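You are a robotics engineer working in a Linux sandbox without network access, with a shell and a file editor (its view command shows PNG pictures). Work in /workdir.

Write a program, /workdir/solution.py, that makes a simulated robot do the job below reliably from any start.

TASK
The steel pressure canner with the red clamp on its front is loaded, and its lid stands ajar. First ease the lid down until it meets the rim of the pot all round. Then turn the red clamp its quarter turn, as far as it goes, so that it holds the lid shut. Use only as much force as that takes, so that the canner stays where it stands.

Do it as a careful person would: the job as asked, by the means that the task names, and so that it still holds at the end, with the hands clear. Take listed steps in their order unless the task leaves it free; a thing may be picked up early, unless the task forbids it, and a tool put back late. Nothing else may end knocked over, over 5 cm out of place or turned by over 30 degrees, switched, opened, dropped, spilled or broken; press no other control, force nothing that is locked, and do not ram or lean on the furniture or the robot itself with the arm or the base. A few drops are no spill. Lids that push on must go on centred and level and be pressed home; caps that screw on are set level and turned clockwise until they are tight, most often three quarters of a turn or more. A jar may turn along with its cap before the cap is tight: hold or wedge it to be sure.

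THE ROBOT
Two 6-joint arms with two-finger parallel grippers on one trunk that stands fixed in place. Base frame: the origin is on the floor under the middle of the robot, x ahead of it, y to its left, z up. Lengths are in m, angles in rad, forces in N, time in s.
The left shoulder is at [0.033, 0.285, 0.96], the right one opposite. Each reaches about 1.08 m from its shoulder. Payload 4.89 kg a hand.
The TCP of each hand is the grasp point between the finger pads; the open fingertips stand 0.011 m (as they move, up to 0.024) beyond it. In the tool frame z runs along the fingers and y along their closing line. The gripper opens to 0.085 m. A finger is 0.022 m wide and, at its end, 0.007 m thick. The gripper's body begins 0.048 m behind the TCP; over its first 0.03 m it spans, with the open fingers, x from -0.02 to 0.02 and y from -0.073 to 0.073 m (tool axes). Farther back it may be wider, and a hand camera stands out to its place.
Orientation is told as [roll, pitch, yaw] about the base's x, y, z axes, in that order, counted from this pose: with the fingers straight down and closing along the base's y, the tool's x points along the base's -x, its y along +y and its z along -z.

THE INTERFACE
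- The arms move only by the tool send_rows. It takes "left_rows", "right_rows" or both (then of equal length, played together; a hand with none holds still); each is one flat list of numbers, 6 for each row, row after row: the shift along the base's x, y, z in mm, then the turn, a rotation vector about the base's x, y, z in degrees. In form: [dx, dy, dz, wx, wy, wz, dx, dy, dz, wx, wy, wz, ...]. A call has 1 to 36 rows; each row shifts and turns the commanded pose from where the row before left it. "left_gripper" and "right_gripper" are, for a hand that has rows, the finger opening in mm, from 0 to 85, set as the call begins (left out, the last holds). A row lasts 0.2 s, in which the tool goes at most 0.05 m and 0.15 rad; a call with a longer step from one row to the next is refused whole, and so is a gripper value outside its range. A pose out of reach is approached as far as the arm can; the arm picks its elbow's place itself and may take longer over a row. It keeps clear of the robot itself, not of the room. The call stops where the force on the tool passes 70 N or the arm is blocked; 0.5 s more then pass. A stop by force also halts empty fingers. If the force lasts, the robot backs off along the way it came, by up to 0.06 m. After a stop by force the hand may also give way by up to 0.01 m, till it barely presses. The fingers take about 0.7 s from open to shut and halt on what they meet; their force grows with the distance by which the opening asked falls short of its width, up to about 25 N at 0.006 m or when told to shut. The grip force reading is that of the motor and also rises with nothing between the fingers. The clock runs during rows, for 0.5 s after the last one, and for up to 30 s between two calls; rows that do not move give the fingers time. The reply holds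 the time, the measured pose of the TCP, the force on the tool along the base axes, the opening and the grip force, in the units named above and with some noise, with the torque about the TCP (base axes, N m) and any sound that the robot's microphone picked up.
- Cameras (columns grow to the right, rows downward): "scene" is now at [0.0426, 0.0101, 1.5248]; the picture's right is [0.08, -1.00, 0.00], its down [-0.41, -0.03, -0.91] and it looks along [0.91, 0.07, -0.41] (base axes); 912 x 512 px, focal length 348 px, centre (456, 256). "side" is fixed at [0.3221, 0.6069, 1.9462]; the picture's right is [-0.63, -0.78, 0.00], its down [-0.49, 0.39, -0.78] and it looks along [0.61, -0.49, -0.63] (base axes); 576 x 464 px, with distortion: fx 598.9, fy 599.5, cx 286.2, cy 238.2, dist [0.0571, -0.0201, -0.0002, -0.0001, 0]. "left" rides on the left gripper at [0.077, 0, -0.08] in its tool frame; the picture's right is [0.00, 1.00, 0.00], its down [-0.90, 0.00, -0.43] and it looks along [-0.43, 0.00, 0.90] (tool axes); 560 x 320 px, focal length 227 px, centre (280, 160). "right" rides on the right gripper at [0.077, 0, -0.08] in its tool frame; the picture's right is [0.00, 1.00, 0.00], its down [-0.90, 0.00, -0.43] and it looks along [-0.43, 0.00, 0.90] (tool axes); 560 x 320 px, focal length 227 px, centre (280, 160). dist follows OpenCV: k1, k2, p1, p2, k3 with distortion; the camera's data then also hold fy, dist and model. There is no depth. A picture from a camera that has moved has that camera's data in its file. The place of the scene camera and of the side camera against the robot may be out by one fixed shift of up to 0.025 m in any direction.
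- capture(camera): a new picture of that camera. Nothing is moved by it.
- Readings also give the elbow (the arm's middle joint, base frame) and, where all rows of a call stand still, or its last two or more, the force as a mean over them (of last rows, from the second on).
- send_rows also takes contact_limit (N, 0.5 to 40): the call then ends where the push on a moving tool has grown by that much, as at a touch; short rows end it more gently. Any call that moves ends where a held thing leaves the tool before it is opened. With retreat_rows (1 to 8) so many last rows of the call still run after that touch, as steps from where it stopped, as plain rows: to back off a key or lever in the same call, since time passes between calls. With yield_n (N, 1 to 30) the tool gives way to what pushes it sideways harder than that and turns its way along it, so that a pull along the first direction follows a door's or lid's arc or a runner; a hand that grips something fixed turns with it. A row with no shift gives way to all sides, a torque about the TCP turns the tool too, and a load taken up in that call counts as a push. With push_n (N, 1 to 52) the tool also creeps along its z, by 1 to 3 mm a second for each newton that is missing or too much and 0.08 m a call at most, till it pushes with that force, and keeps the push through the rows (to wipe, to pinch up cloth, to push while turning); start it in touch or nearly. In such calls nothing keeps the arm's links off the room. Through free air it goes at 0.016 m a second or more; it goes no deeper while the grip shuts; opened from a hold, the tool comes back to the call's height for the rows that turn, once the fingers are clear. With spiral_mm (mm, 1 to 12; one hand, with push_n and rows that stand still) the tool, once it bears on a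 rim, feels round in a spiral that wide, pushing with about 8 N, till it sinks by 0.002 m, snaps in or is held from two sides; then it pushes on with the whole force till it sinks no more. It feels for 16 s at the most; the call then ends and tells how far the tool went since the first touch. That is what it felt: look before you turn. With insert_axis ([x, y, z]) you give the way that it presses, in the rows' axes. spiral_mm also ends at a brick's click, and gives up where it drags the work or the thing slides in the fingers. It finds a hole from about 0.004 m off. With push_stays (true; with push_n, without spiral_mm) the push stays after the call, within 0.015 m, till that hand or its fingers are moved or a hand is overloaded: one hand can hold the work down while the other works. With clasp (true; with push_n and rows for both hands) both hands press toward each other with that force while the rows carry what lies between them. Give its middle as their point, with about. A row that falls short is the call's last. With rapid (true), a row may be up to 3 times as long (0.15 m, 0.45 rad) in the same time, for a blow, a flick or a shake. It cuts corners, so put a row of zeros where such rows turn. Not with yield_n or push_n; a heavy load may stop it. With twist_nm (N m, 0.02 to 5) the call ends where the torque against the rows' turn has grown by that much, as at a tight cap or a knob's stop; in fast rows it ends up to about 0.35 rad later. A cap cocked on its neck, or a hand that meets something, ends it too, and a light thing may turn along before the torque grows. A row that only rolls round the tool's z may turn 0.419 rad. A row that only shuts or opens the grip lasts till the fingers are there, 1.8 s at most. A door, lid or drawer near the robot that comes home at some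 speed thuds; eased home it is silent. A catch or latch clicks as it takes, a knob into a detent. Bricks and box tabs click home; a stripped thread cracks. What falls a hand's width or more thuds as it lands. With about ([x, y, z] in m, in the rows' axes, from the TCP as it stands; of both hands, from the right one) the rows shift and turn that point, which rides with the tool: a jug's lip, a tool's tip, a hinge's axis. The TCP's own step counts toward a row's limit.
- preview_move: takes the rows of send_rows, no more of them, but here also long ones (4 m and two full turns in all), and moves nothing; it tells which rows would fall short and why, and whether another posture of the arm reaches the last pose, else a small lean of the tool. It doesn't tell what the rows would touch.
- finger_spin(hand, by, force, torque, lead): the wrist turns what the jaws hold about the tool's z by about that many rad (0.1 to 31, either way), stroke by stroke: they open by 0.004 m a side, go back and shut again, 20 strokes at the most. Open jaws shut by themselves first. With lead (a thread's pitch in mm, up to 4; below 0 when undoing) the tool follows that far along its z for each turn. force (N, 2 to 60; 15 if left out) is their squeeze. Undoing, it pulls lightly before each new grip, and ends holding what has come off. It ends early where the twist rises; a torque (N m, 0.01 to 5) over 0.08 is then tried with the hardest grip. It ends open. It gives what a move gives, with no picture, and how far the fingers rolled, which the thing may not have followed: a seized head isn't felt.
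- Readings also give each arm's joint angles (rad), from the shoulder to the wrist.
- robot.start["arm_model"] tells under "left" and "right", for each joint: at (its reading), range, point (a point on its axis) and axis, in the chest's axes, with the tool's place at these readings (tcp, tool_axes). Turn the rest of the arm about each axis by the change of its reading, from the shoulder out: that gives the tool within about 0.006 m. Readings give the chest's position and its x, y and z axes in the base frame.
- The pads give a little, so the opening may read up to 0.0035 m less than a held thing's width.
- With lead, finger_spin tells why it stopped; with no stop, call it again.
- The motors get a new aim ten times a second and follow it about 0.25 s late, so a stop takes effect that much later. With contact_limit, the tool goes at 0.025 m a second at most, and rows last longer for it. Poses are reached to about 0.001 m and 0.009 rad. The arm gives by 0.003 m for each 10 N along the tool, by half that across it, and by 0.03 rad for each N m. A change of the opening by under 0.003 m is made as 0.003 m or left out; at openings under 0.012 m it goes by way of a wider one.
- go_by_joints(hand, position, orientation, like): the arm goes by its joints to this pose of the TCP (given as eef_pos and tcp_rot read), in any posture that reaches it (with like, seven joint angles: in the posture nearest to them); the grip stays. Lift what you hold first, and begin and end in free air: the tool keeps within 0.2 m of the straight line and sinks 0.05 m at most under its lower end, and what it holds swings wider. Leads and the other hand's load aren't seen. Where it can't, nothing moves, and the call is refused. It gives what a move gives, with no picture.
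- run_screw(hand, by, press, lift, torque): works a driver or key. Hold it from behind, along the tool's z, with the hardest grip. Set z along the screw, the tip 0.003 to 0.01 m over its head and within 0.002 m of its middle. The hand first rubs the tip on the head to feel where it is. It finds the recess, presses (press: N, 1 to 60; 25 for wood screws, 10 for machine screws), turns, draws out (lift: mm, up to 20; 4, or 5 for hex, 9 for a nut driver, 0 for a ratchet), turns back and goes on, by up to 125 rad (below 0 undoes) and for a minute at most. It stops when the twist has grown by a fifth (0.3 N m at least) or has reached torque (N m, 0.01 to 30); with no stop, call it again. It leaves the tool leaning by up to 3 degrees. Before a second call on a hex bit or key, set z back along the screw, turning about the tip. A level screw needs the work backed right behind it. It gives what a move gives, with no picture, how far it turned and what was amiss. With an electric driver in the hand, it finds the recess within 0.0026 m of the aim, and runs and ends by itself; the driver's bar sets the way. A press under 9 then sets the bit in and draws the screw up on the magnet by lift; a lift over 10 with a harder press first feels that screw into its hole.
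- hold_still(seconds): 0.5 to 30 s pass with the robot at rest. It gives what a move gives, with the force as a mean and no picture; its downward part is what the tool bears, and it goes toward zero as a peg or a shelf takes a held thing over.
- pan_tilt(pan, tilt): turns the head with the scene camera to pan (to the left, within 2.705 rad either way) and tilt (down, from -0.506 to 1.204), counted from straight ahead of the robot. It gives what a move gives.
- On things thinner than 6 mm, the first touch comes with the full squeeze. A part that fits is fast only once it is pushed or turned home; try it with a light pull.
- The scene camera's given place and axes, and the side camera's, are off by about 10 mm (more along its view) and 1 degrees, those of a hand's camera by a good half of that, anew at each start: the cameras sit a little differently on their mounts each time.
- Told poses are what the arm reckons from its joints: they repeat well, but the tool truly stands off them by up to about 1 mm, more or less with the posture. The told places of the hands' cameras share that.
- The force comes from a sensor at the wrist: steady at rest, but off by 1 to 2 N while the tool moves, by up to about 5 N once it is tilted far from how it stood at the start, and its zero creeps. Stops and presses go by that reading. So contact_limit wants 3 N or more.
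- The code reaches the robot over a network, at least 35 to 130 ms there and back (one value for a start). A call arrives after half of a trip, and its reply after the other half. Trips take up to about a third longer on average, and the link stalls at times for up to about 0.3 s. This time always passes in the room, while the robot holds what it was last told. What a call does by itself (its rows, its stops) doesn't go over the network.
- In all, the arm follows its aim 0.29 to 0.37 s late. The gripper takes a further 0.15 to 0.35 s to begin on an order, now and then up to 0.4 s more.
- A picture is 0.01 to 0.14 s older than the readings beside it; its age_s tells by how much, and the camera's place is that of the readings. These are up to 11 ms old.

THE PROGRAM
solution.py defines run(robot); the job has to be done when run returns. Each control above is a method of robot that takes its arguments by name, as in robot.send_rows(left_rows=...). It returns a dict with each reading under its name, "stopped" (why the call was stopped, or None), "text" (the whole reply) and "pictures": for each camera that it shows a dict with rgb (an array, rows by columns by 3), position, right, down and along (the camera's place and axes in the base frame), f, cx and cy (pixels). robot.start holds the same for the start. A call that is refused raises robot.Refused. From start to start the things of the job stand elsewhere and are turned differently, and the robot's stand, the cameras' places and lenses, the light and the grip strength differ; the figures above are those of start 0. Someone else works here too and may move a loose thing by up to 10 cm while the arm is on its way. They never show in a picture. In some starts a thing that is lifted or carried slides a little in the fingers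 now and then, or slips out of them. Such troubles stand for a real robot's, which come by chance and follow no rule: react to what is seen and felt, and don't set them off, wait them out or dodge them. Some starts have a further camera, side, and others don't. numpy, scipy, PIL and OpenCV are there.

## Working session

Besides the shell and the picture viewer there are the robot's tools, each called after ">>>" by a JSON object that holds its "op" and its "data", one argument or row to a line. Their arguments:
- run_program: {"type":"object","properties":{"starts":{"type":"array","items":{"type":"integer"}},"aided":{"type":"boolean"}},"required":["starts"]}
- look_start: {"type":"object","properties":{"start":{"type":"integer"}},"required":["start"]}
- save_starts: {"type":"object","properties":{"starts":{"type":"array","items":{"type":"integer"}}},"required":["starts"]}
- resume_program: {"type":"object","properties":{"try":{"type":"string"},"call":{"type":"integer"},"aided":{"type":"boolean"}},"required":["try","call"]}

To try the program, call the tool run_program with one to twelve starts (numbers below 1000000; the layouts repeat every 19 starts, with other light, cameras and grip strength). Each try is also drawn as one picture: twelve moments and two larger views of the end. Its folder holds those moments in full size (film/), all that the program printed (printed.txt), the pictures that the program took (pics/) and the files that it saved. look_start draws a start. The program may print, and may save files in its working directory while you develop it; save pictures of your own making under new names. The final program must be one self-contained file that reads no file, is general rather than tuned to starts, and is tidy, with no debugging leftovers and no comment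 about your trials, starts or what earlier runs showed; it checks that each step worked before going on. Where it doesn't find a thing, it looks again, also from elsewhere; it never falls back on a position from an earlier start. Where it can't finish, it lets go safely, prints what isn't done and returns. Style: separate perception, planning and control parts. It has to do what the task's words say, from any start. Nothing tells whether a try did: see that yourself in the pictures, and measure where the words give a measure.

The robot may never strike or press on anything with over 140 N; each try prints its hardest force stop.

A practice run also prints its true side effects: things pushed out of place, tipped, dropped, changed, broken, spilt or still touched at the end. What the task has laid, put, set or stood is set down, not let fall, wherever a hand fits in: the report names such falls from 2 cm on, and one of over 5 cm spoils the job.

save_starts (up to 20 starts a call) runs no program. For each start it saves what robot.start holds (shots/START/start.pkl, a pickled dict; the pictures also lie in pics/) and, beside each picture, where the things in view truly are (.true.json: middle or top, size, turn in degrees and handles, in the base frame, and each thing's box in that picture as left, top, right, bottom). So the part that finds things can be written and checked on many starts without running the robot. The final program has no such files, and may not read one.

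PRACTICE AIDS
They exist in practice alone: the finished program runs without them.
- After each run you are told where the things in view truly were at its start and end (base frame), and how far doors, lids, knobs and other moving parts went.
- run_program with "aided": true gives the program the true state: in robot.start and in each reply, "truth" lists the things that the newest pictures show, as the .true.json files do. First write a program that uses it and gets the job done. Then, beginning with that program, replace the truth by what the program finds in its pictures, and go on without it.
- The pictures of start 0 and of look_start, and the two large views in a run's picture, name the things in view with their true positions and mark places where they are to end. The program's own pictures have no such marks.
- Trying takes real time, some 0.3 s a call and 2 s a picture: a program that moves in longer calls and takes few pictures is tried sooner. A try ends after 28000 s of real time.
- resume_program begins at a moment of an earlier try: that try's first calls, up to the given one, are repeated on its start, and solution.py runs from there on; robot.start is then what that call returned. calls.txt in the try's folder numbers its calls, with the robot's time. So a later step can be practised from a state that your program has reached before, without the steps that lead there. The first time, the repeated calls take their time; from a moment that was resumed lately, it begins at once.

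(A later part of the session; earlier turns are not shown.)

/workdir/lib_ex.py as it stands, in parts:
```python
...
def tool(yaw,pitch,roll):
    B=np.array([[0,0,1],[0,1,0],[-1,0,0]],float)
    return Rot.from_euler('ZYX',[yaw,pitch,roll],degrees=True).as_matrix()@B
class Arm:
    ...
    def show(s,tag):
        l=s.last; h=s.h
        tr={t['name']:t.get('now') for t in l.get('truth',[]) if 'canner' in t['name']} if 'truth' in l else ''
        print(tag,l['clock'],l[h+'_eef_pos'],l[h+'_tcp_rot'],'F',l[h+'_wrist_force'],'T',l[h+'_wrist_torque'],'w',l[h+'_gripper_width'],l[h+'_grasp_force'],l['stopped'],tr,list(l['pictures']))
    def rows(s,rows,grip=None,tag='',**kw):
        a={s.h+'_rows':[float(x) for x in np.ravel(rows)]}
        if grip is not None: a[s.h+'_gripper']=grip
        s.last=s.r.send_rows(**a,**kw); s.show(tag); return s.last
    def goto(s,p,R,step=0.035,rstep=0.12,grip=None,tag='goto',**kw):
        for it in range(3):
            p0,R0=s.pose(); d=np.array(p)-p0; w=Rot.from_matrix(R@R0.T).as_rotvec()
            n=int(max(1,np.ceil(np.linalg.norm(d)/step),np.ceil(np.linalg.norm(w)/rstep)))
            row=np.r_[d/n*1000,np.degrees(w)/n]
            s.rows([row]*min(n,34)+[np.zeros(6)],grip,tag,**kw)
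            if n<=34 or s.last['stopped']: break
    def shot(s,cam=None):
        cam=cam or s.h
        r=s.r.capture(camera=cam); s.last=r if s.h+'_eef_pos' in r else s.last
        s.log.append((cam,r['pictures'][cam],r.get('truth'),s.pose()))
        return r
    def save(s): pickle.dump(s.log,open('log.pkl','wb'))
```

```bash
cd /workdir; ls -R runs/002_start2 | head -60; cat runs/002_start2/printed.txt | head -60; cat runs/002_start2/calls.txt | head -8
```

```text
runs/002_start2:
calls.txt
film
film.png
log.pkl
pics
printed.txt
solution.py

runs/002_start2/film:
00_0s.png
01_6s.png
02_6s.png
03_11s.png
04_16s.png
05_16s.png
06_22s.png
07_22s.png
08_28s.png
09_28s.png
10_28s.png
11_28s.png

runs/002_start2/pics:
000_left.json
000_left.png
000_right.json
000_right.png
000_scene.json
000_scene.png
000_side.json
000_side.png
002_left.json
002_left.png
004_left.json
004_left.png
007_left.json
007_left.png
009_left.json
009_left.png
012_left.json
012_left.png
014_left.json
014_left.png
016_left.json
016_left.png
018_left.json
018_left.png
021_left.json
021_left.png
024_left.json
024_left.png
026_left.json
026_left.png
029_left.json
029_left.png
030_scene.json
030_scene.png
[{'name': 'pressure canner lid', 'centre': [1.001, 0.14, 1.27], 'handles': [[0.976, 0.14, 1.338]], 'moves': 'turns', 'axis': [0.0, 1.0, 0.0], 'pivot': [1.12, 0.14, 1.195], 'now': 35.0, 'shut_open': [0.0, 100.0]}, {'name': 'canner lid clamp', 'centre': [0.839, 0.114, 1.145], 'handles': [[0.834, 0.103, 1.145]], 'moves': 'turns', 'axis': [1.0, 0.0, 0.0], 'pivot': [0.84, 0.14, 1.145], 'now': 90.0, 'shut_open': [0.0, 90.0]}, {'name': 'pressure canner', 'centre': [0.976, 0.14, 1.053], 'size': [0.337, 0.293, 0.279], 'yaw': -90.0, 'tilt': 0, 'foot_top_z': [0.914, 1.193], 'handles': [[0.98, 0.297, 1.12], [0.98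, -0.017, 1.12]]}, {'name': 'apple chips jar', 'centre': [0.71, -0.24, 0.971], 'size': [0.076, 0.076, 0.115], 'yaw': -90.0, 'tilt': 0, 'foot_top_z': [0.914, 1.029]}, {'name': 'morels jar', 'centre': [0.71, -0.35, 0.971], 'size': [0.076, 0.076, 0.115], 'yaw': -90.0, 'tilt': 0, 'foot_top_z': [0.914, 1.029]}, {'name': 'stand mixer dial', 'centre': [0.849, -0.55, 1.179], 'handles': [[0.841, -0.55, 1.179]], 'moves': 'turns', 'axis': [1.0, 0.0, 0.0], 'pivot': [0.86, -0.55, 1.179], 'now': 0.0, 'shut_open': [0.0, 180.0]}, {'name': 'jar vacuum sealer seal button', 'centre': [0.86, -0.255, 0.958], 'handles': [[0.859, -0.255, 0.958]], 'moves': 'slides', 'axis': [1.0, 0.0, 0.0], 'now': -0.0, 'shut_open': [0.0, 0.002]}]
goto 2.7 [0.5487, 0.1998, 1.3] [0.0, -0.787, 0.003] F [0.3, 1.3, 3.6] T [-0.18, 0.49, -0.11] w 0.0853 0.0 None {'pressure canner lid': 35.0, 'canner lid clamp': 90.0, 'pressure canner': None} []
clock: 2.7
left_eef_pos: [0.5487, 0.1998, 1.3]
left_tcp_rot: [0.0, -0.787, 0.003]
left_wrist_force: [0.3, 1.3, 3.6]
left_wrist_torque: [-0.18, 0.49, -0.11]
left_gripper_width: 0.0853
left_grasp_force: 0.0
left_joint angles: [0.253, -0.237, 0.0, 1.737, 2.269, 1.752, 0.183]
left_elbow: [-0.0379, 0.4379, 1.3731]
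right_eef_pos: [0.5131, -0.2819, 1.2293]
right_tcp_rot: [0.002, 0.002, -0.002]
right_wrist_force: [-0.1, 0.0, 0.1]
right_wrist_torque: [0.01, -0.01, -0.01]
right_gripper_width: 0.0853
right_grasp_force: 0.1
right_joint angles: [0.007, -0.066, 0.0, 1.412, 1.346, 1.569, 0.009]
right_elbow: [0.032, -0.413, 1.384]
left joints allow a turn about the tool's z of: [3.142, -2.793]
chest position: [0.0001, -0.0001, 0.96]
chest axes: [[1.0, 0.0, 0.0], [0.0, 1.0, 0.0], [0.0, 0.0, 1.0]]
head pan, tilt: [0.258, 0.513]
taken dict_keys(['stopped', 'text', 'taken', 'truth', 'pictures'])
goto 4.2 [0.6207, 0.14, 1.2797] [-0.005, -1.045, 0.005] F [0.1, 2.2, 5.2] T [-0.21, 0.76, -0.22] w 0.0853 0.1 None {'pressure canner lid': 35.0, 'canner lid clamp': 90.0, 'pressure canner': None, 'pressure canner can button': -0.0, 'canner steam valve': 0.0} []
[0.37, -0.023, 0.0, 1.772, 2.761, 1.888, 0.194]
goto 5.9 [0.7406, 0.141, 1.2495] [0.004, -1.049, -0.009] F [0.1, 2.0, 5.9] T [-0.19, 0.83, -0.19] w 0.0853 0.1 None {'pressure canner lid': 35.0, 'canner lid clamp': 90.0, 'pressure canner': None, 'pressure canner can button': -0.0, 'canner steam valve': 0.0} []
[0.286, 0.23, 0.0, 1.571, 2.833, 1.813, 0.141]
goto 7.6 [0.7594, 0.1394, 1.36] [-0.003, -0.956, 0.0] F [-0.1, 1.7, 4.8] T [-0.19, 0.64, -0.16] w 0.0853 0.1 None {'pressure canner lid': 35.0, 'canner lid clamp': 90.0, 'pressure canner': None, 'canner steam valve': 0.0, 'pressure canner can button': -0.0} []
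[0.274, 0.264, 0.0, 1.183, 2.386, 1.791, 0.161]
goto 11.3 [0.7, 0.1399, 1.2207] [1.399, 0.002, -1.573] F [0.1, 2.2, 6.7] T [-0.13, 1.02, -0.27] w 0.0853 0.1 None {'pressure canner lid': 35.0, 'canner lid clamp': 90.0, 'pressure canner': None, 'pressure canner can button': -0.0, 'canner steam valve': 0.0} []
[0.332, 0.283, 0.0, 1.838, 3.51, 1.895, -1.515]
goto 12.8 [0.7605, 0.1392, 1.1598] [1.573, 0.003, -1.573] F [0.1, 1.5, 6.9] T [-0.07, 1.07, -0.18] w 0.0853 0.1 None {'pressure canner lid': 35.0, 'canner lid clamp': 90.0, 'pressure canner': None, 'pressure canner can button': -0.0, 'canner steam valve': 0.0} []
[0.297, 0.564, 0.0, 1.731, 3.868, 1.866, -1.574]
goto 14.8 [0.7797, 0.1406, 1.3299] [1.395, -0.003, -1.567] F [0.4, 1.2, 6.7] T [-0.1, 1.03, -0.14] w 0.0853 0.1 None {'pressure canner lid': 35.0, 'canner lid clamp': 90.0, 'pressure canner': None, 'canner steam valve': 0.0, 'pressure canner can button': -0.0} []
[0.284, 0.337, 0.0, 1.457, 3.18, 1.854, -1.515]
goto 16.3 [0.82, 0.1401, 1.39] [1.315, -0.002, -1.569] F [0.2, 1.9, 5.7] T [-0.14, 0.89, -0.24] w 0.0853 0.1 None {'pressure canner lid': 35.0, 'canner lid clamp': 90.0, 'pressure canner': None, 'canner steam valve': 0.0, 'pressure canner can button': -0.0} []
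[0.262, 0.393, 0.0, 1.173, 2.869, 1.826, -1.499]
goto 18.4 [0.7799, 0.2992, 1.3003] [1.393, 0.002, -1.925] F [1.2, 0.6, 7.2] T [0.26, 1.04, -0.06] w 0.0853 0.1 None {'pressure canner lid': 35.0, 'canner lid clamp': 90.0, 'pressure canner': None, 'canner steam valve': 0.0, 'pressure canner can button': -0.0} []
[-0.195, 0.211, 0.0, 1.698, 3.272, 1.031, -1.681]
goto 22.3 [0.7397, 0.1407, 1.2486] [-0.009, -1.222, 0.007] F [0.4, 2.2, 5.7] T [-0.17, 0.86, -0.25] w 0.0853 0.1 None {'pressure canner lid': 35.0, 'canner lid clamp': 90.0, 'pressure canner': None, 'pressure canner can button': -0.0, 'canner steam valve': 0.0} []
[0.297, 0.26, 0.0, 1.655, 3.122, 1.847, 0.106]
goto 26.1 [0.7395, 0.1401, 1.2504] [-1.391, 0.0, 1.569] F [1.4, 1.9, 6.3] T [-0.1, 1.01, -0.24] w 0.0853 0.1 None {'pressure canner lid': 35.0, 'canner lid clamp': 90.0, 'pressure canner': None, 'pressure canner can button': -0.0, 'canner steam valve': 0.0} []
[0.304, 0.316, 0.0, 1.698, 3.398, 1.868, 1.627]
goto 27.9 [0.7797, 0.0203, 1.25] [-1.402, -0.002, 1.742] F [-0.4, 2.6, 6.0] T [-0.27, 0.9, -0.33] w 0.0853 0.2 None {'pressure canner lid': 35.0, 'canner lid clamp': 90.0, 'pressure canner': None, 'canner steam valve': 0.0, 'pressure canner can button': -0.0} []
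[0.532, 0.613, 0.0, 1.255, 3.217, 2.262, 1.71]
1 2.7 s send_rows
2 2.7 s capture
3 4.2 s send_rows
4 4.2 s capture
5 5.9 s send_rows
6 5.9 s capture
7 7.6 s send_rows
8 7.7 s capture
```

View /workdir/runs/002_start2/film.png

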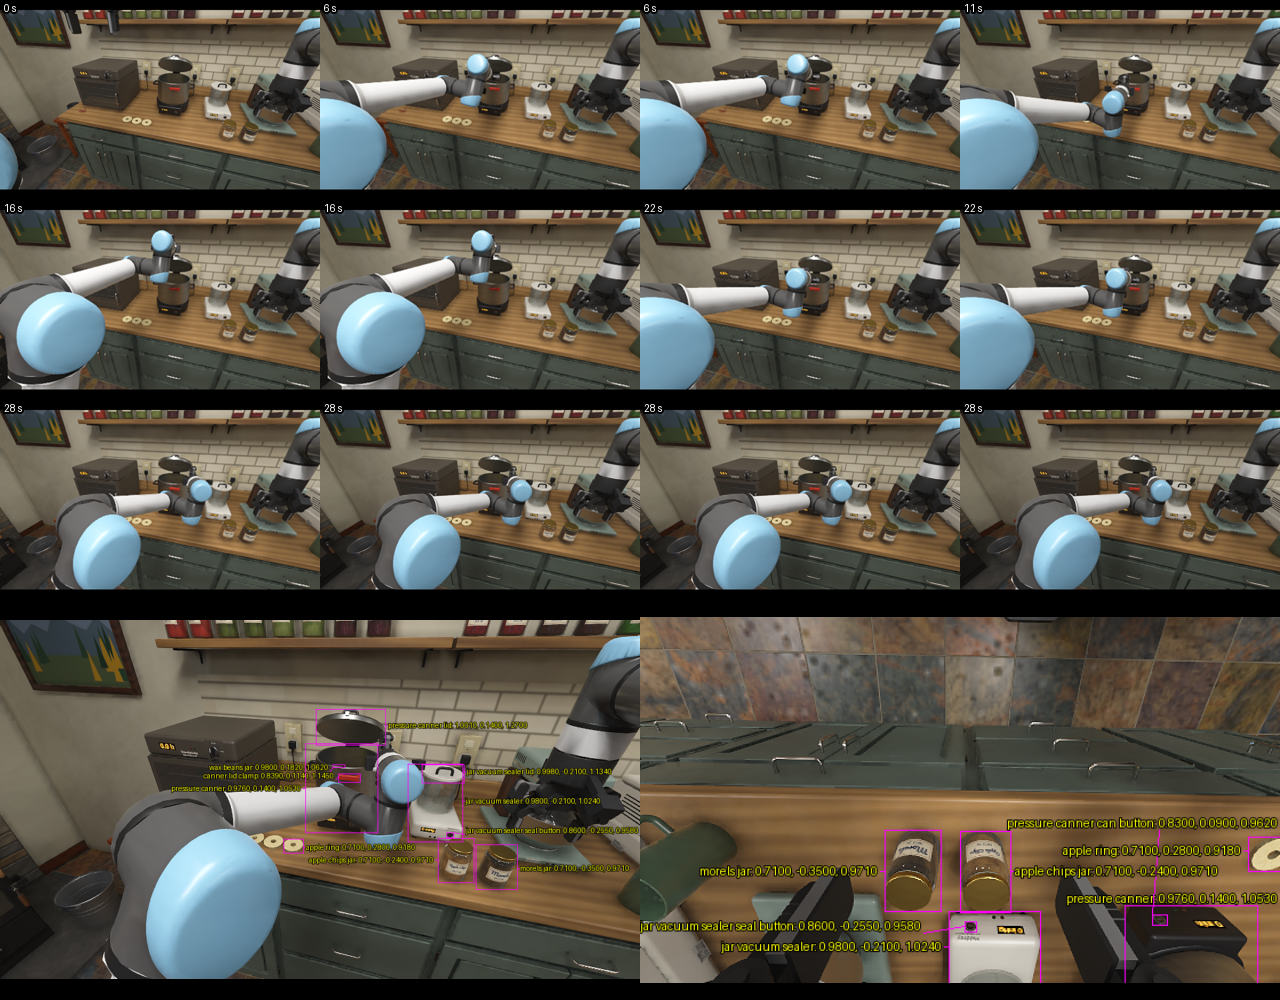

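```bash
cd /workdir; python3 -c "
import pickle, numpy as np, cv2
L=pickle.load(open('runs/002_start2/log.pkl','rb'))
ims=[]
for i,(c,p,t,ps) in enumerate(L[:12]):
    im=p['rgb'].copy()
    cv2.putText(im,str(i),(5,25),0,0.9,(255,255,0),2)
    ims.append(im); print(i,p['position'],p['along'],ps[0], ps[1].T@(p['position']-ps[0]), ps[1].T@p['along'], ps[1].T@p['right'])
m=np.vstack([np.hstack(ims[r*3:r*3+3]) for r in range(4)])
cv2.imwrite('tmp/m.png',m[...,::-1])
print([t for t in L[2][2] if 'valve' in t['name']])
"
```

```text
0 [0.4373 0.1989 1.3018] [ 0.9428  0.0029 -0.3334] [0.5487 0.1998 1.3   ] [ 0.07737214 -0.0005658  -0.08017008] [-4.29467954e-01  7.15911926e-05  9.03101922e-01] [-1.41427211e-04  1.00000420e+00  2.32589242e-07]
1 [0.5124 0.1396 1.2527] [ 9.967e-01 -1.000e-04 -8.170e-02] [0.6207 0.14   1.2797] [ 0.07770927 -0.0002591  -0.08012024] [-4.29574811e-01 -5.68110926e-04  9.03078595e-01] [-8.15952988e-04  1.00000146e+00  1.91742894e-04]
2 [0.6321 0.1413 1.2223] [ 0.9969 -0.006  -0.0777] [0.7406 0.141  1.2495] [ 0.07766007 -0.00035448 -0.08050446] [-4.29539765e-01 -6.39705129e-04  9.02982880e-01] [-3.75009541e-04  1.00002064e+00  4.39163170e-04]
3 [0.649  0.1393 1.343 ] [ 0.9855 -0.0033 -0.1695] [0.7594 0.1394 1.36  ] [ 0.077565   -0.00034114 -0.08037863] [-4.29965655e-01 -5.91552335e-04  9.02818130e-01] [-9.47154862e-04  1.00000525e+00  2.48512264e-04]
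4 [0.6209 0.2167 1.2339] [ 0.8883 -0.4319 -0.1559] [0.7    0.1399 1.2207] [ 0.07665175 -0.00069658 -0.08033252] [-4.30252370e-01 -7.38056409e-04  9.02663649e-01] [-5.12006930e-05  9.99971125e-01  8.70109125e-04]
5 [0.68   0.2158 1.1596] [ 0.9014 -0.433  -0.0011] [0.7605 0.1392 1.1598] [ 0.07642147 -0.0002515  -0.08066936] [-0.43101392 -0.00179545  0.90235024] [-9.01520044e-04  1.00000630e+00  1.51228500e-03]
6 [0.7006 0.2168 1.3436] [ 0.89   -0.4276 -0.1585] [0.7797 0.1406 1.3299] [ 7.64582954e-02 -6.85333956e-05 -8.00316460e-02] [-0.4304982  -0.00196035  0.90262476] [7.73889197e-04 1.00006632e+00 2.55089478e-03]
7 [0.742  0.2165 1.4099] [ 0.8733 -0.4299 -0.2295] [0.82   0.1401 1.39  ] [ 0.07650004 -0.00029993 -0.08040289] [-0.43100818 -0.00210393  0.90242156] [-9.22284563e-05  1.00001142e+00  2.25841063e-03]
8 [0.7322 0.3982 1.3143] [ 0.6838 -0.7114 -0.1622] [0.7799 0.2992 1.3003] [ 0.07633778 -0.00035648 -0.08027892] [-0.43039031 -0.0017265   0.90263084] [-6.84979953e-04  9.99962776e-01  1.67278718e-03]
9 [0.6376 0.1407 1.2033] [ 0.9955 -0.0029  0.0942] [0.7397 0.1407 1.2486] [ 7.74657917e-02 -9.53372242e-06 -8.04708085e-02] [-0.42874136 -0.00173821  0.90337153] [-8.54578302e-04  1.00000748e+00  1.54274107e-03]
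10 [0.6601 0.0631 1.2642] [ 0.8892  0.4277 -0.1623] [0.7395 0.1401 1.2504] [ 0.0771425   0.00059673 -0.08045171] [-4.29296603e-01  8.06481847e-04  9.03132879e-01] [-6.76480105e-04  9.99951908e-01 -1.30190551e-03]
11 [ 0.7145 -0.0695  1.2626] [ 0.8038  0.5751 -0.1522] [0.7797 0.0203 1.25  ] [ 0.07735378  0.00078993 -0.08055811] [-0.42944478  0.00136286  0.9030917 ] [-0.00124513  1.00006385 -0.00206061]
[{'name': 'canner steam valve', 'centre': [1.046, 0.09, 1.281], 'handles': [[1.051, 0.09, 1.288]], 'moves': 'turns', 'axis': [-0.57, 0.0, -0.82], 'pivot': [0.872, 0.09, 1.033], 'now': 0.0, 'shut_open': [0.0, 90.0]}]
```

View /workdir/tmp/m.png

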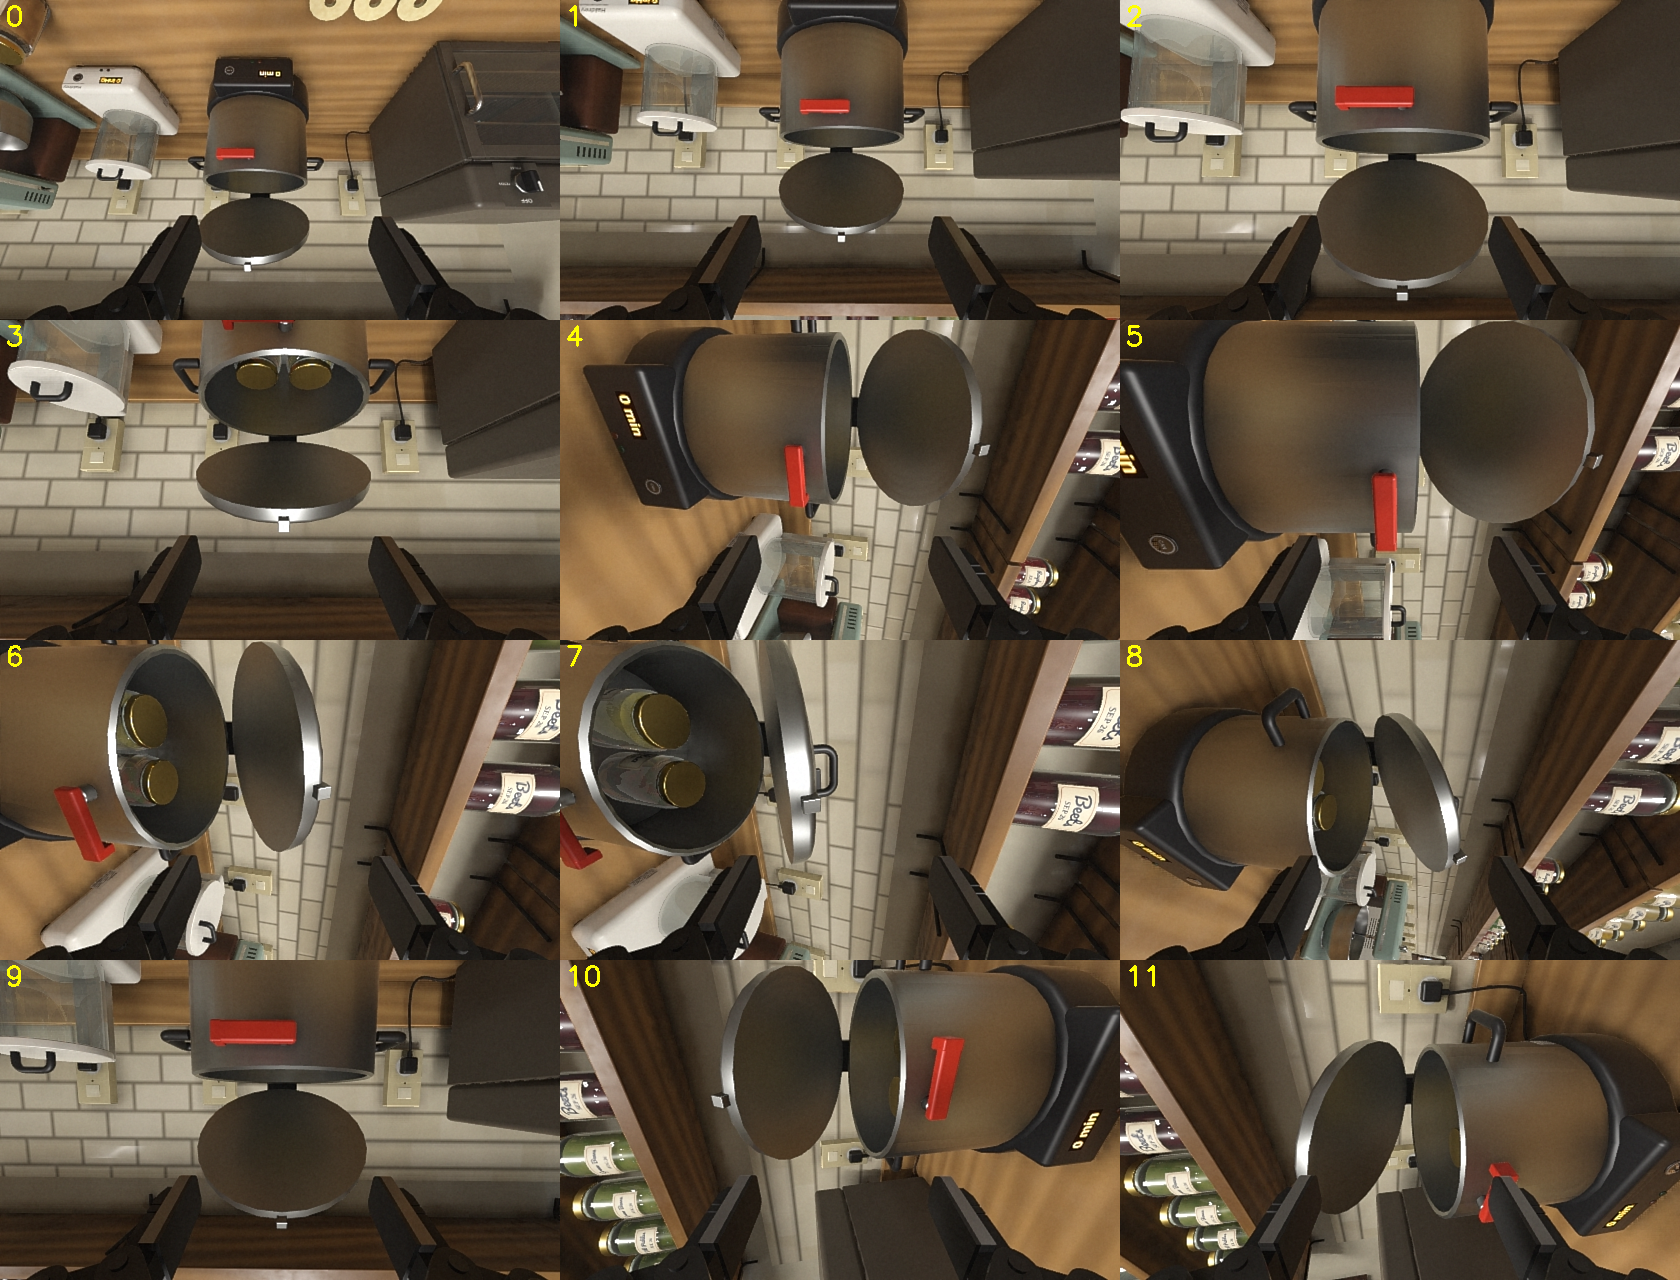

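```bash
cd /workdir; cat > ov.py <<'E'
import pickle, numpy as np, cv2, sys
def proj(p,P):
    D=np.atleast_2d(P)-p['position']; z=D@p['along']
    return np.c_[p['cx']+p['f']*(D@p['right'])/z, p['cy']+p['f']*(D@p['down'])/z]
def crop(p,c,r,S=640,curves=(),gamma=0.75):
    k=S/(2*r)
    M=np.array([[k,0,S/2-k*c[0]],[0,k,S/2-k*c[1]]])
    im=cv2.warpAffine(p['rgb'],M,(S,S),flags=cv2.INTER_CUBIC)
    im=(255*(im/255.)**gamma).astype(np.uint8)
    for cu in curves:
        uv=(proj(p,cu)-0.5)*k+M[:,2]
        cv2.polylines(im,[np.round(uv*8).astype(np.int32)],False,(0,255,255),1,cv2.LINE_AA,3)
    return im
if __name__=='__main__':
    L=pickle.load(open('runs/002_start2/log.pkl','rb'))
    ims=[]
    for i,P,r in [(5,(0.84,0.115,1.145),55),(9,(0.84,0.115,1.145),55),(10,(0.84,0.115,1.145),55),(6,(0.84,0.115,1.145),55),(7,(0.93,0.14,1.35),60),(6,(0.91,0.14,1.35),60)]:
        p=L[i][1]; ims.append(crop(p,proj(p,P)[0],r,560))
    cv2.imwrite('tmp/m.png',np.vstack([np.hstack(ims[:3]),np.hstack(ims[3:])])[...,::-1])
E
python3 ov.py
```

```text
(no output)
```

View /workdir/tmp/m.png

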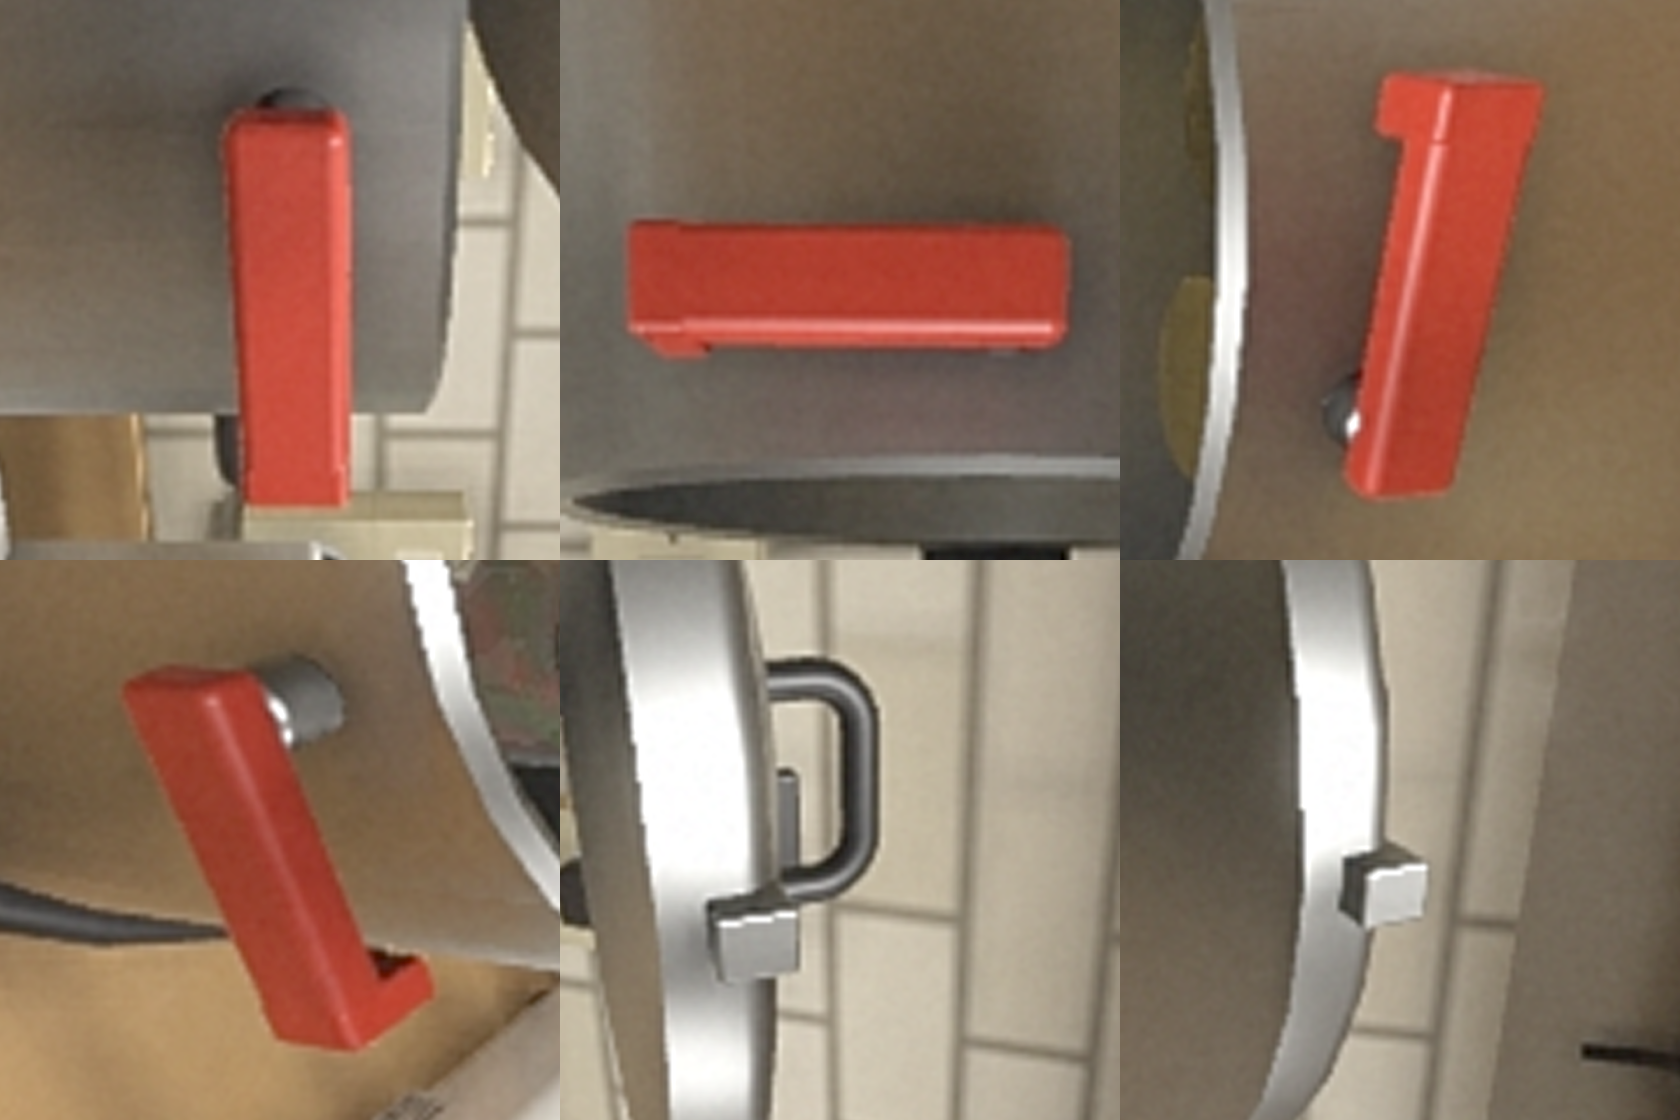

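```bash
cd /workdir; cat lib_ex.py > solution.py; cat >> solution.py <<'E'
def run(robot):
    a=Arm(robot)
    H=np.array([1.12,0.14,1.195])
    def lid(ang,r,h):
        t=np.radians(ang); return H+r*np.array([-np.cos(t),0,np.sin(t)])+h*np.array([np.sin(t),0,np.cos(t)])
    a.goto((0.74,0.14,1.42),tool(0,30,0),grip=36)
    a.goto((0.85,0.14,1.43),tool(0,30,0)); a.shot()
    a.goto(lid(35,0.262,0.06),tool(0,30,0)); a.shot(); print(a.last['left_joint angles'])
    a.rows([np.zeros(6)]*3,tag='zero')
    for h in [0.05,0.045,0.04,0.036,0.032,0.028]:
        a.goto(lid(35,0.262,h),tool(0,30,0),step=0.003,tag='h%.3f'%h)
    a.shot(); a.shot('side')
    for ang in [32,29,26,23,20]:
        a.goto(lid(ang,0.262,0.028),tool(0,30,0),step=0.004,tag='a%d'%ang)
    a.shot()
    a.goto(lid(20,0.262,0.04),tool(0,30,0),step=0.004,tag='lift')
    a.rows([np.zeros(6)]*10,tag='wait')
    for ang in [17,14,11,8,6]:
        a.goto(lid(ang,0.262,0.028),tool(0,30,0),step=0.004,tag='a%d'%ang)
    a.shot()
    a.goto(lid(6,0.262,0.04),tool(0,30,0),step=0.004,tag='lift')
    a.rows([np.zeros(6)]*10,tag='wait')
    a.goto(lid(5,0.262,0.028),tool(0,30,0),step=0.004,tag='a5')
    for k in range(14):
        r=a.rows([[0,0,-1,0,0,0]]*2+[np.zeros(6)]*2,tag='down',contact_limit=8)
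        if r['stopped']: print(r['text']); break
        if r['left_wrist_force'][2]>18: break
    a.shot(); a.shot('side')
    a.rows([[0,0,5,0,0,0]]*6+[np.zeros(6)]*5,tag='up')
    a.shot()
    a.goto((0.74,0.14,1.25),tool(0,30,0),grip=85); a.shot(); a.shot('scene')
    a.save()
E
```

```text
(no output)
```

>>> {"op": "run_program", "data": {
  "starts": [2],
  "aided": true
}}

```text
start 2: the program ran to its end; ended at 69 s after 52 calls; force stops 0; side effects: none; picture: runs/003_start2/film.png
truly, at the start (base frame, m): pressure canner lid middle [1.001, 0.14, 1.27], turned to 35.0 degrees (shut 0.0, open 100.0); canner lid clamp middle [0.839, 0.114, 1.145], turned to 90.0 degrees (shut 0.0, open 90.0); pressure canner middle [0.976, 0.14, 1.053], turned -90.0 degrees; apple chips jar middle [0.71, -0.24, 0.971], turned -90.0 degrees; morels jar middle [0.71, -0.35, 0.971], turned -90.0 degrees; stand mixer dial middle [0.849, -0.55, 1.179], turned to 0.0 degrees (shut 0.0, open 180.0); jar vacuum sealer seal button middle [0.86, -0.255, 0.958], slid to -0.0 (shut 0.0, open 0.002)
truly, at the end (base frame, m): pressure canner lid middle [0.979, 0.14, 1.188], turned to -0.0 degrees (shut 0.0, open 100.0); canner lid clamp middle [0.839, 0.114, 1.145], turned to 90.0 degrees (shut 0.0, open 90.0); pressure canner middle [0.976, 0.14, 1.053], turned -90.0 degrees; canner steam valve middle [1.01, 0.09, 1.224], turned to 0.0 degrees (shut 0.0, open 90.0); pressure canner can button middle [0.83, 0.09, 0.962], slid to -0.0 (shut 0.0, open 0.002); apple chips jar middle [0.71, -0.24, 0.971], turned -90.0 degrees; morels jar middle [0.71, -0.35, 0.971], turned -90.0 degrees; apple ring middle [0.71, 0.28, 0.918], turned 180.0 degrees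; apple ring middle [0.71, 0.355, 0.918], turned 180.0 degrees; stand mixer dial middle [0.849, -0.55, 1.179], turned to 0.0 degrees (shut 0.0, open 180.0); apple ring middle [0.71, 0.43, 0.918], turned 180.0 degrees; jar vacuum sealer seal button middle [0.86, -0.255, 0.958], slid to -0.0 (shut 0.0, open 0.002); jar vacuum sealer lid middle [0.998, -0.21, 1.134], turned to -0.0 degrees (shut 0.0, open 100.0)
truly, parts that move: pressure canner lid turns from 0 (shut) to 100 (open) degrees: 35 at the start, -0 to 35 on the way, -0 at the end; canner lid clamp turns from 0 (shut) to 90 (open) degrees: 90 at the start, 90 to 90 on the way, 90 at the end; stand mixer dial turns from 0 (shut) to 180 (open) degrees: 0 at the start, 0 to 0 on the way, 0 at the end; jar vacuum sealer seal button slides from 0 (shut) to 2 (open) mm: -0 at the start, -0 to -0 on the way, -0 at the end; canner steam valve turns from 0 (shut) to 90 (open) degrees: 0 at the start, 0 to 0 on the way, 0 at the end; jar vacuum sealer lid turns from 0 (shut) to 100 (open) degrees: -0 at the start, -0 to -0 on the way, -0 at the end; pressure canner can button slides from 0 (shut) to 2 (open) mm: -0 at the start, -0 to -0 on the way, -0 at the end
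4] [0.002, -1.047, -0.003] F [0.8, 2.1, 6.0] T [-0.19, 0.89, -0.22] w 0.0356 0.0 None {'pressure canner lid': -0.0, 'canner lid clamp': 90.0, 'pressure canner': None, 'canner steam valve': 0.0, 'pressure canner can button': -0.0, 'pressure canner plug': None, 'pressure canner cord': None} []
down 58.4 [0.8606, 0.1402, 1.2252] [0.002, -1.047, -0.003] F [1.1, 1.9, 5.8] T [-0.18, 0.88, -0.2] w 0.0356 0.0 None {'pressure canner lid': -0.0, 'canner lid clamp': 90.0, 'pressure canner': None, 'canner steam valve': 0.0, 'pressure canner can button': -0.0, 'pressure canner plug': None, 'pressure canner cord': None} []
down 59.8 [0.8608, 0.1402, 1.2231] [0.002, -1.047, -0.003] F [0.9, 2.1, 6.0] T [-0.2, 0.91, -0.21] w 0.0356 0.1 None {'pressure canner lid': -0.0, 'canner lid clamp': 90.0, 'pressure canner': None, 'canner steam valve': 0.0, 'pressure canner can button': -0.0, 'pressure canner plug': None, 'pressure canner cord': None} []
down 61.3 [0.8606, 0.1404, 1.2209] [0.002, -1.047, -0.003] F [0.6, 2.5, 5.7] T [-0.23, 0.85, -0.25] w 0.0356 0.0 None {'pressure canner lid': -0.0, 'canner lid clamp': 90.0, 'pressure canner': None, 'canner steam valve': 0.0, 'pressure canner can button': -0.0, 'pressure canner plug': None, 'pressure canner cord': None} []
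down 62.7 [0.8606, 0.1403, 1.2191] [0.002, -1.047, -0.003] F [0.6, 2.4, 6.2] T [-0.24, 0.9, -0.24] w 0.0356 0.0 None {'pressure canner lid': -0.0, 'canner lid clamp': 90.0, 'pressure canner': None, 'canner steam valve': 0.0, 'pressure canner can button': -0.0, 'pressure canner plug': None, 'pressure canner cord': None} []
down 64.2 [0.8607, 0.1403, 1.2185] [0.0, -1.049, -0.002] F [1.0, 1.8, 8.1] T [-0.24, 0.84, -0.22] w 0.0359 0.4 None {'pressure canner lid': -0.0, 'canner lid clamp': 90.0, 'pressure canner': None, 'canner steam valve': 0.0, 'pressure canner can button': -0.0, 'pressure canner plug': None, 'pressure canner cord': None} []
up 67.2 [0.8607, 0.1404, 1.2476] [0.001, -1.047, -0.003] F [1.2, 1.4, 5.1] T [-0.15, 0.8, -0.13] w 0.0356 0.0 None {'pressure canner lid': -0.0, 'canner lid clamp': 90.0, 'pressure canner': None, 'canner steam valve': 0.0, 'pressure canner can button': -0.0, 'pressure canner plug': None, 'pressure canner cord': None} []
goto 68.9 [0.7406, 0.1398, 1.2502] [-0.002, -1.042, 0.002] F [0.3, 1.4, 5.6] T [-0.15, 0.81, -0.13] w 0.0848 0.1 None {'pressure canner lid': -0.0, 'canner lid clamp': 90.0, 'pressure canner': None, 'canner steam valve': 0.0, 'pressure canner can button': -0.0} []
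```

```bash
cd /workdir; sed -e "s/, 'pressure canner': None.*//; s/{'pressure canner lid'/lid/; s/'canner lid clamp'/clamp/" runs/003_start2/printed.txt | cut -c1-170; sed -i "s/tr={t\['name'\]:t.get('now') for t in l.get('truth',\[\]) if 'canner' in t\['name'\]}/tr=[t.get('now',t['centre']) for t in l.get('truth',[]) if t['name'] in ('pressure canner lid','canner lid clamp','pressure canner')]/; s/,list(l\['pictures'\]))/,[x for x in l['text'].split('\\\\n') if 'sound' in x or 'hear' in x or 'mic' in x])/" lib_ex.py; grep -n "tr=\|print" lib_ex.py
python3 -c "
import pickle, numpy as np, cv2
L=pickle.load(open('runs/003_start2/log.pkl','rb'))
ims=[]
for i,(c,p,t,ps) in enumerate(L[:12]):
    im=p['rgb'].copy()
    if c!='left':
        from ov import *
        im=cv2.resize(crop(p,proj(p,(0.9,0.14,1.25))[0],120,560),(560,560))[120:440].copy()
    cv2.putText(im,str(i),(5,25),0,0.9,(255,255,0),2)
    ims.append(im)
ims+=[ims[0]*0]*(12-len(ims))
m=np.vstack([np.hstack(ims[r*3:r*3+3]) for r in range(4)])
cv2.imwrite('tmp/m.png',m[...,::-1])
"
```

```text
goto 3.5 [0.7403, 0.1397, 1.4201] [0.004, -1.046, -0.004] F [0.0, 1.9, 4.9] T [-0.18, 0.7, -0.2] w 0.0356 0.0 None lid: 35.0, clamp: 90.0
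goto 5.1 [0.8502, 0.1409, 1.4307] [-0.007, -1.05, 0.009] F [0.1, 2.5, 5.4] T [-0.22, 0.75, -0.28] w 0.0356 0.0 None lid: 35.0, clamp: 90.0
goto 6.8 [0.94, 0.1397, 1.3941] [0.002, -1.047, -0.004] F [0.9, 1.7, 5.6] T [-0.15, 0.83, -0.16] w 0.0356 0.0 None lid: 35.0, clamp: 90.0
[0.209, 0.853, 0.0, 0.211, 2.103, 1.752, 0.105]
zero 8.1 [0.9399, 0.1396, 1.3941] [0.002, -1.047, -0.002] F [0.8, 2.1, 5.4] T [-0.19, 0.8, -0.2] w 0.0356 0.0 None lid: 35.0, clamp: 90.0
h0.050 9.7 [0.9345, 0.1399, 1.3861] [0.002, -1.047, -0.002] F [0.8, 2.2, 5.4] T [-0.22, 0.82, -0.22] w 0.0356 0.1 None lid: 35.0, clamp: 90.0
h0.045 11.0 [0.9307, 0.14, 1.3824] [0.002, -1.047, -0.002] F [0.7, 1.8, 5.6] T [-0.18, 0.81, -0.17] w 0.0356 0.1 None lid: 35.0, clamp: 90.0
h0.040 12.2 [0.9282, 0.1403, 1.3777] [0.002, -1.047, -0.002] F [0.7, 1.2, 5.4] T [-0.14, 0.8, -0.1] w 0.0356 0.2 None lid: 35.0, clamp: 90.0
h0.036 13.5 [0.9261, 0.1399, 1.3751] [0.002, -1.047, -0.004] F [0.8, 1.1, 5.2] T [-0.13, 0.79, -0.1] w 0.0356 0.2 None lid: 35.0, clamp: 90.0
h0.032 14.7 [0.9234, 0.1402, 1.3716] [0.002, -1.047, -0.002] F [0.2, 1.5, 5.2] T [-0.16, 0.76, -0.16] w 0.0356 0.0 None lid: 35.0, clamp: 90.0
h0.028 16.0 [0.9215, 0.1397, 1.3682] [-0.016, -1.049, 0.012] F [1.2, 1.4, 5.3] T [-0.13, 0.84, -0.14] w 0.0356 0.2 None lid: 35.0, clamp: 90.0
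a32 17.8 [0.9131, 0.1404, 1.3569] [0.002, -1.047, -0.003] F [0.8, 2.2, 5.6] T [-0.2, 0.85, -0.22] w 0.0356 0.1 None lid: 35.0, clamp: 90.0
a29 19.4 [0.9038, 0.14, 1.3467] [0.001, -1.046, -0.003] F [0.7, 1.6, 5.8] T [-0.17, 0.86, -0.15] w 0.0356 0.0 None lid: 32.0, clamp: 90.0
a26 21.1 [0.8967, 0.14, 1.335] [0.002, -1.047, 0.005] F [0.8, 1.8, 5.3] T [-0.18, 0.79, -0.18] w 0.0356 0.1 None lid: 28.8, clamp: 90.0
a23 22.7 [0.89, 0.14, 1.3234] [0.002, -1.049, -0.004] F [0.7, 2.2, 5.8] T [-0.2, 0.85, -0.22] w 0.0356 0.1 None lid: 25.5, clamp: 90.0
a20 24.4 [0.8834, 0.1396, 1.3106] [0.002, -1.047, -0.004] F [1.0, 1.9, 4.9] T [-0.17, 0.75, -0.18] w 0.0356 0.0 None lid: 22.2, clamp: 90.0
lift 26.1 [0.8874, 0.1407, 1.3218] [0.002, -1.047, -0.004] F [1.0, 1.5, 4.7] T [-0.14, 0.74, -0.14] w 0.0356 0.2 None lid: 22.2, clamp: 90.0
wait 28.8 [0.8873, 0.1407, 1.3218] [0.002, -1.047, -0.004] F [1.0, 1.4, 4.8] T [-0.14, 0.75, -0.13] w 0.0356 0.1 None lid: 22.2, clamp: 90.0
a17 31.0 [0.8771, 0.1395, 1.299] [0.001, -1.047, 0.005] F [0.6, 1.7, 5.8] T [-0.18, 0.87, -0.16] w 0.0356 0.0 None lid: 19.3, clamp: 90.0
a14 32.7 [0.8731, 0.1398, 1.2858] [0.002, -1.047, -0.003] F [0.7, 1.1, 5.8] T [-0.12, 0.85, -0.07] w 0.0356 0.0 None lid: 14.6, clamp: 90.0
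a11 34.3 [0.8686, 0.1405, 1.2727] [0.002, -1.047, -0.003] F [0.6, 1.8, 5.8] T [-0.17, 0.85, -0.18] w 0.0356 0.0 None lid: -0.0, clamp: 90.0
a8 36.0 [0.8641, 0.1399, 1.2583] [0.002, -1.047, -0.003] F [0.9, 1.5, 5.6] T [-0.16, 0.84, -0.15] w 0.0356 0.0 None lid: -0.0, clamp: 90.0
a6 37.5 [0.8624, 0.1403, 1.2507] [-0.016, -1.049, 0.021] F [0.2, 1.5, 5.7] T [-0.16, 0.81, -0.14] w 0.0356 0.1 None lid: -0.0, clamp: 90.0
lift 39.0 [0.8637, 0.1395, 1.2624] [0.002, -1.047, -0.003] F [0.1, 2.0, 5.1] T [-0.2, 0.73, -0.22] w 0.0356 0.0 None lid: -0.0, clamp: 90.0
wait 41.6 [0.8637, 0.1395, 1.2623] [0.002, -1.047, -0.003] F [-0.1, 2.1, 5.2] T [-0.2, 0.73, -0.23] w 0.0356 0.0 None lid: -0.0, clamp: 90.0
a5 43.5 [0.8611, 0.1401, 1.2458] [0.002, -1.047, -0.003] F [1.0, 1.6, 6.2] T [-0.15, 0.93, -0.14] w 0.0356 0.0 None lid: -0.0, clamp: 90.0
down 44.9 [0.861, 0.1401, 1.2435] [0.002, -1.047, -0.003] F [0.9, 1.3, 5.9] T [-0.15, 0.87, -0.11] w 0.0356 0.0 None lid: -0.0, clamp: 90.0
down 46.4 [0.8611, 0.1401, 1.2416] [0.002, -1.047, -0.003] F [1.0, 1.7, 5.7] T [-0.16, 0.87, -0.15] w 0.0356 0.1 None lid: -0.0, clamp: 90.0
down 48.0 [0.8609, 0.1401, 1.2394] [0.002, -1.047, -0.003] F [1.3, 1.7, 5.4] T [-0.16, 0.87, -0.17] w 0.0356 0.0 None lid: -0.0, clamp: 90.0
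down 49.4 [0.861, 0.1402, 1.2372] [0.002, -1.047, -0.003] F [0.7, 1.8, 5.3] T [-0.17, 0.8, -0.19] w 0.0356 0.1 None lid: -0.0, clamp: 90.0
down 50.9 [0.8608, 0.14, 1.235] [0.002, -1.047, -0.003] F [0.9, 1.6, 5.4] T [-0.16, 0.83, -0.13] w 0.0356 0.1 None lid: -0.0, clamp: 90.0
down 52.3 [0.8608, 0.1402, 1.2329] [0.002, -1.047, -0.003] F [0.8, 1.7, 5.6] T [-0.17, 0.84, -0.17] w 0.0356 0.1 None lid: -0.0, clamp: 90.0
down 53.8 [0.8608, 0.1402, 1.2313] [0.002, -1.047, -0.003] F [0.9, 1.7, 5.4] T [-0.16, 0.82, -0.17] w 0.0356 0.0 None lid: -0.0, clamp: 90.0
down 55.2 [0.8608, 0.1401, 1.2292] [0.002, -1.047, -0.003] F [1.2, 1.9, 6.1] T [-0.19, 0.92, -0.19] w 0.0356 0.0 None lid: -0.0, clamp: 90.0
down 56.8 [0.8606, 0.1401, 1.2274] [0.002, -1.047, -0.003] F [0.8, 2.1, 6.0] T [-0.19, 0.89, -0.22] w 0.0356 0.0 None lid: -0.0, clamp: 90.0
down 58.4 [0.8606, 0.1402, 1.2252] [0.002, -1.047, -0.003] F [1.1, 1.9, 5.8] T [-0.18, 0.88, -0.2] w 0.0356 0.0 None lid: -0.0, clamp: 90.0
down 59.8 [0.8608, 0.1402, 1.2231] [0.002, -1.047, -0.003] F [0.9, 2.1, 6.0] T [-0.2, 0.91, -0.21] w 0.0356 0.1 None lid: -0.0, clamp: 90.0
down 61.3 [0.8606, 0.1404, 1.2209] [0.002, -1.047, -0.003] F [0.6, 2.5, 5.7] T [-0.23, 0.85, -0.25] w 0.0356 0.0 None lid: -0.0, clamp: 90.0
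down 62.7 [0.8606, 0.1403, 1.2191] [0.002, -1.047, -0.003] F [0.6, 2.4, 6.2] T [-0.24, 0.9, -0.24] w 0.0356 0.0 None lid: -0.0, clamp: 90.0
down 64.2 [0.8607, 0.1403, 1.2185] [0.0, -1.049, -0.002] F [1.0, 1.8, 8.1] T [-0.24, 0.84, -0.22] w 0.0359 0.4 None lid: -0.0, clamp: 90.0
up 67.2 [0.8607, 0.1404, 1.2476] [0.001, -1.047, -0.003] F [1.2, 1.4, 5.1] T [-0.15, 0.8, -0.13] w 0.0356 0.0 None lid: -0.0, clamp: 90.0
goto 68.9 [0.7406, 0.1398, 1.2502] [-0.002, -1.042, 0.002] F [0.3, 1.4, 5.6] T [-0.15, 0.81, -0.13] w 0.0848 0.1 None lid: -0.0, clamp: 90.0
14:        tr=[t.get('now',t['centre']) for t in l.get('truth',[]) if t['name'] in ('pressure canner lid','canner lid clamp','pressure canner')] if 'truth' in l else ''
15:        print(tag,l['clock'],l[h+'_eef_pos'],l[h+'_tcp_rot'],'F',l[h+'_wrist_force'],'T',l[h+'_wrist_torque'],'w',l[h+'_gripper_width'],l[h+'_grasp_force'],l['stopped'],tr,[x for x in l['text'].split('\n') if 'sound' in x or 'hear' in x or 'mic' in x])
```

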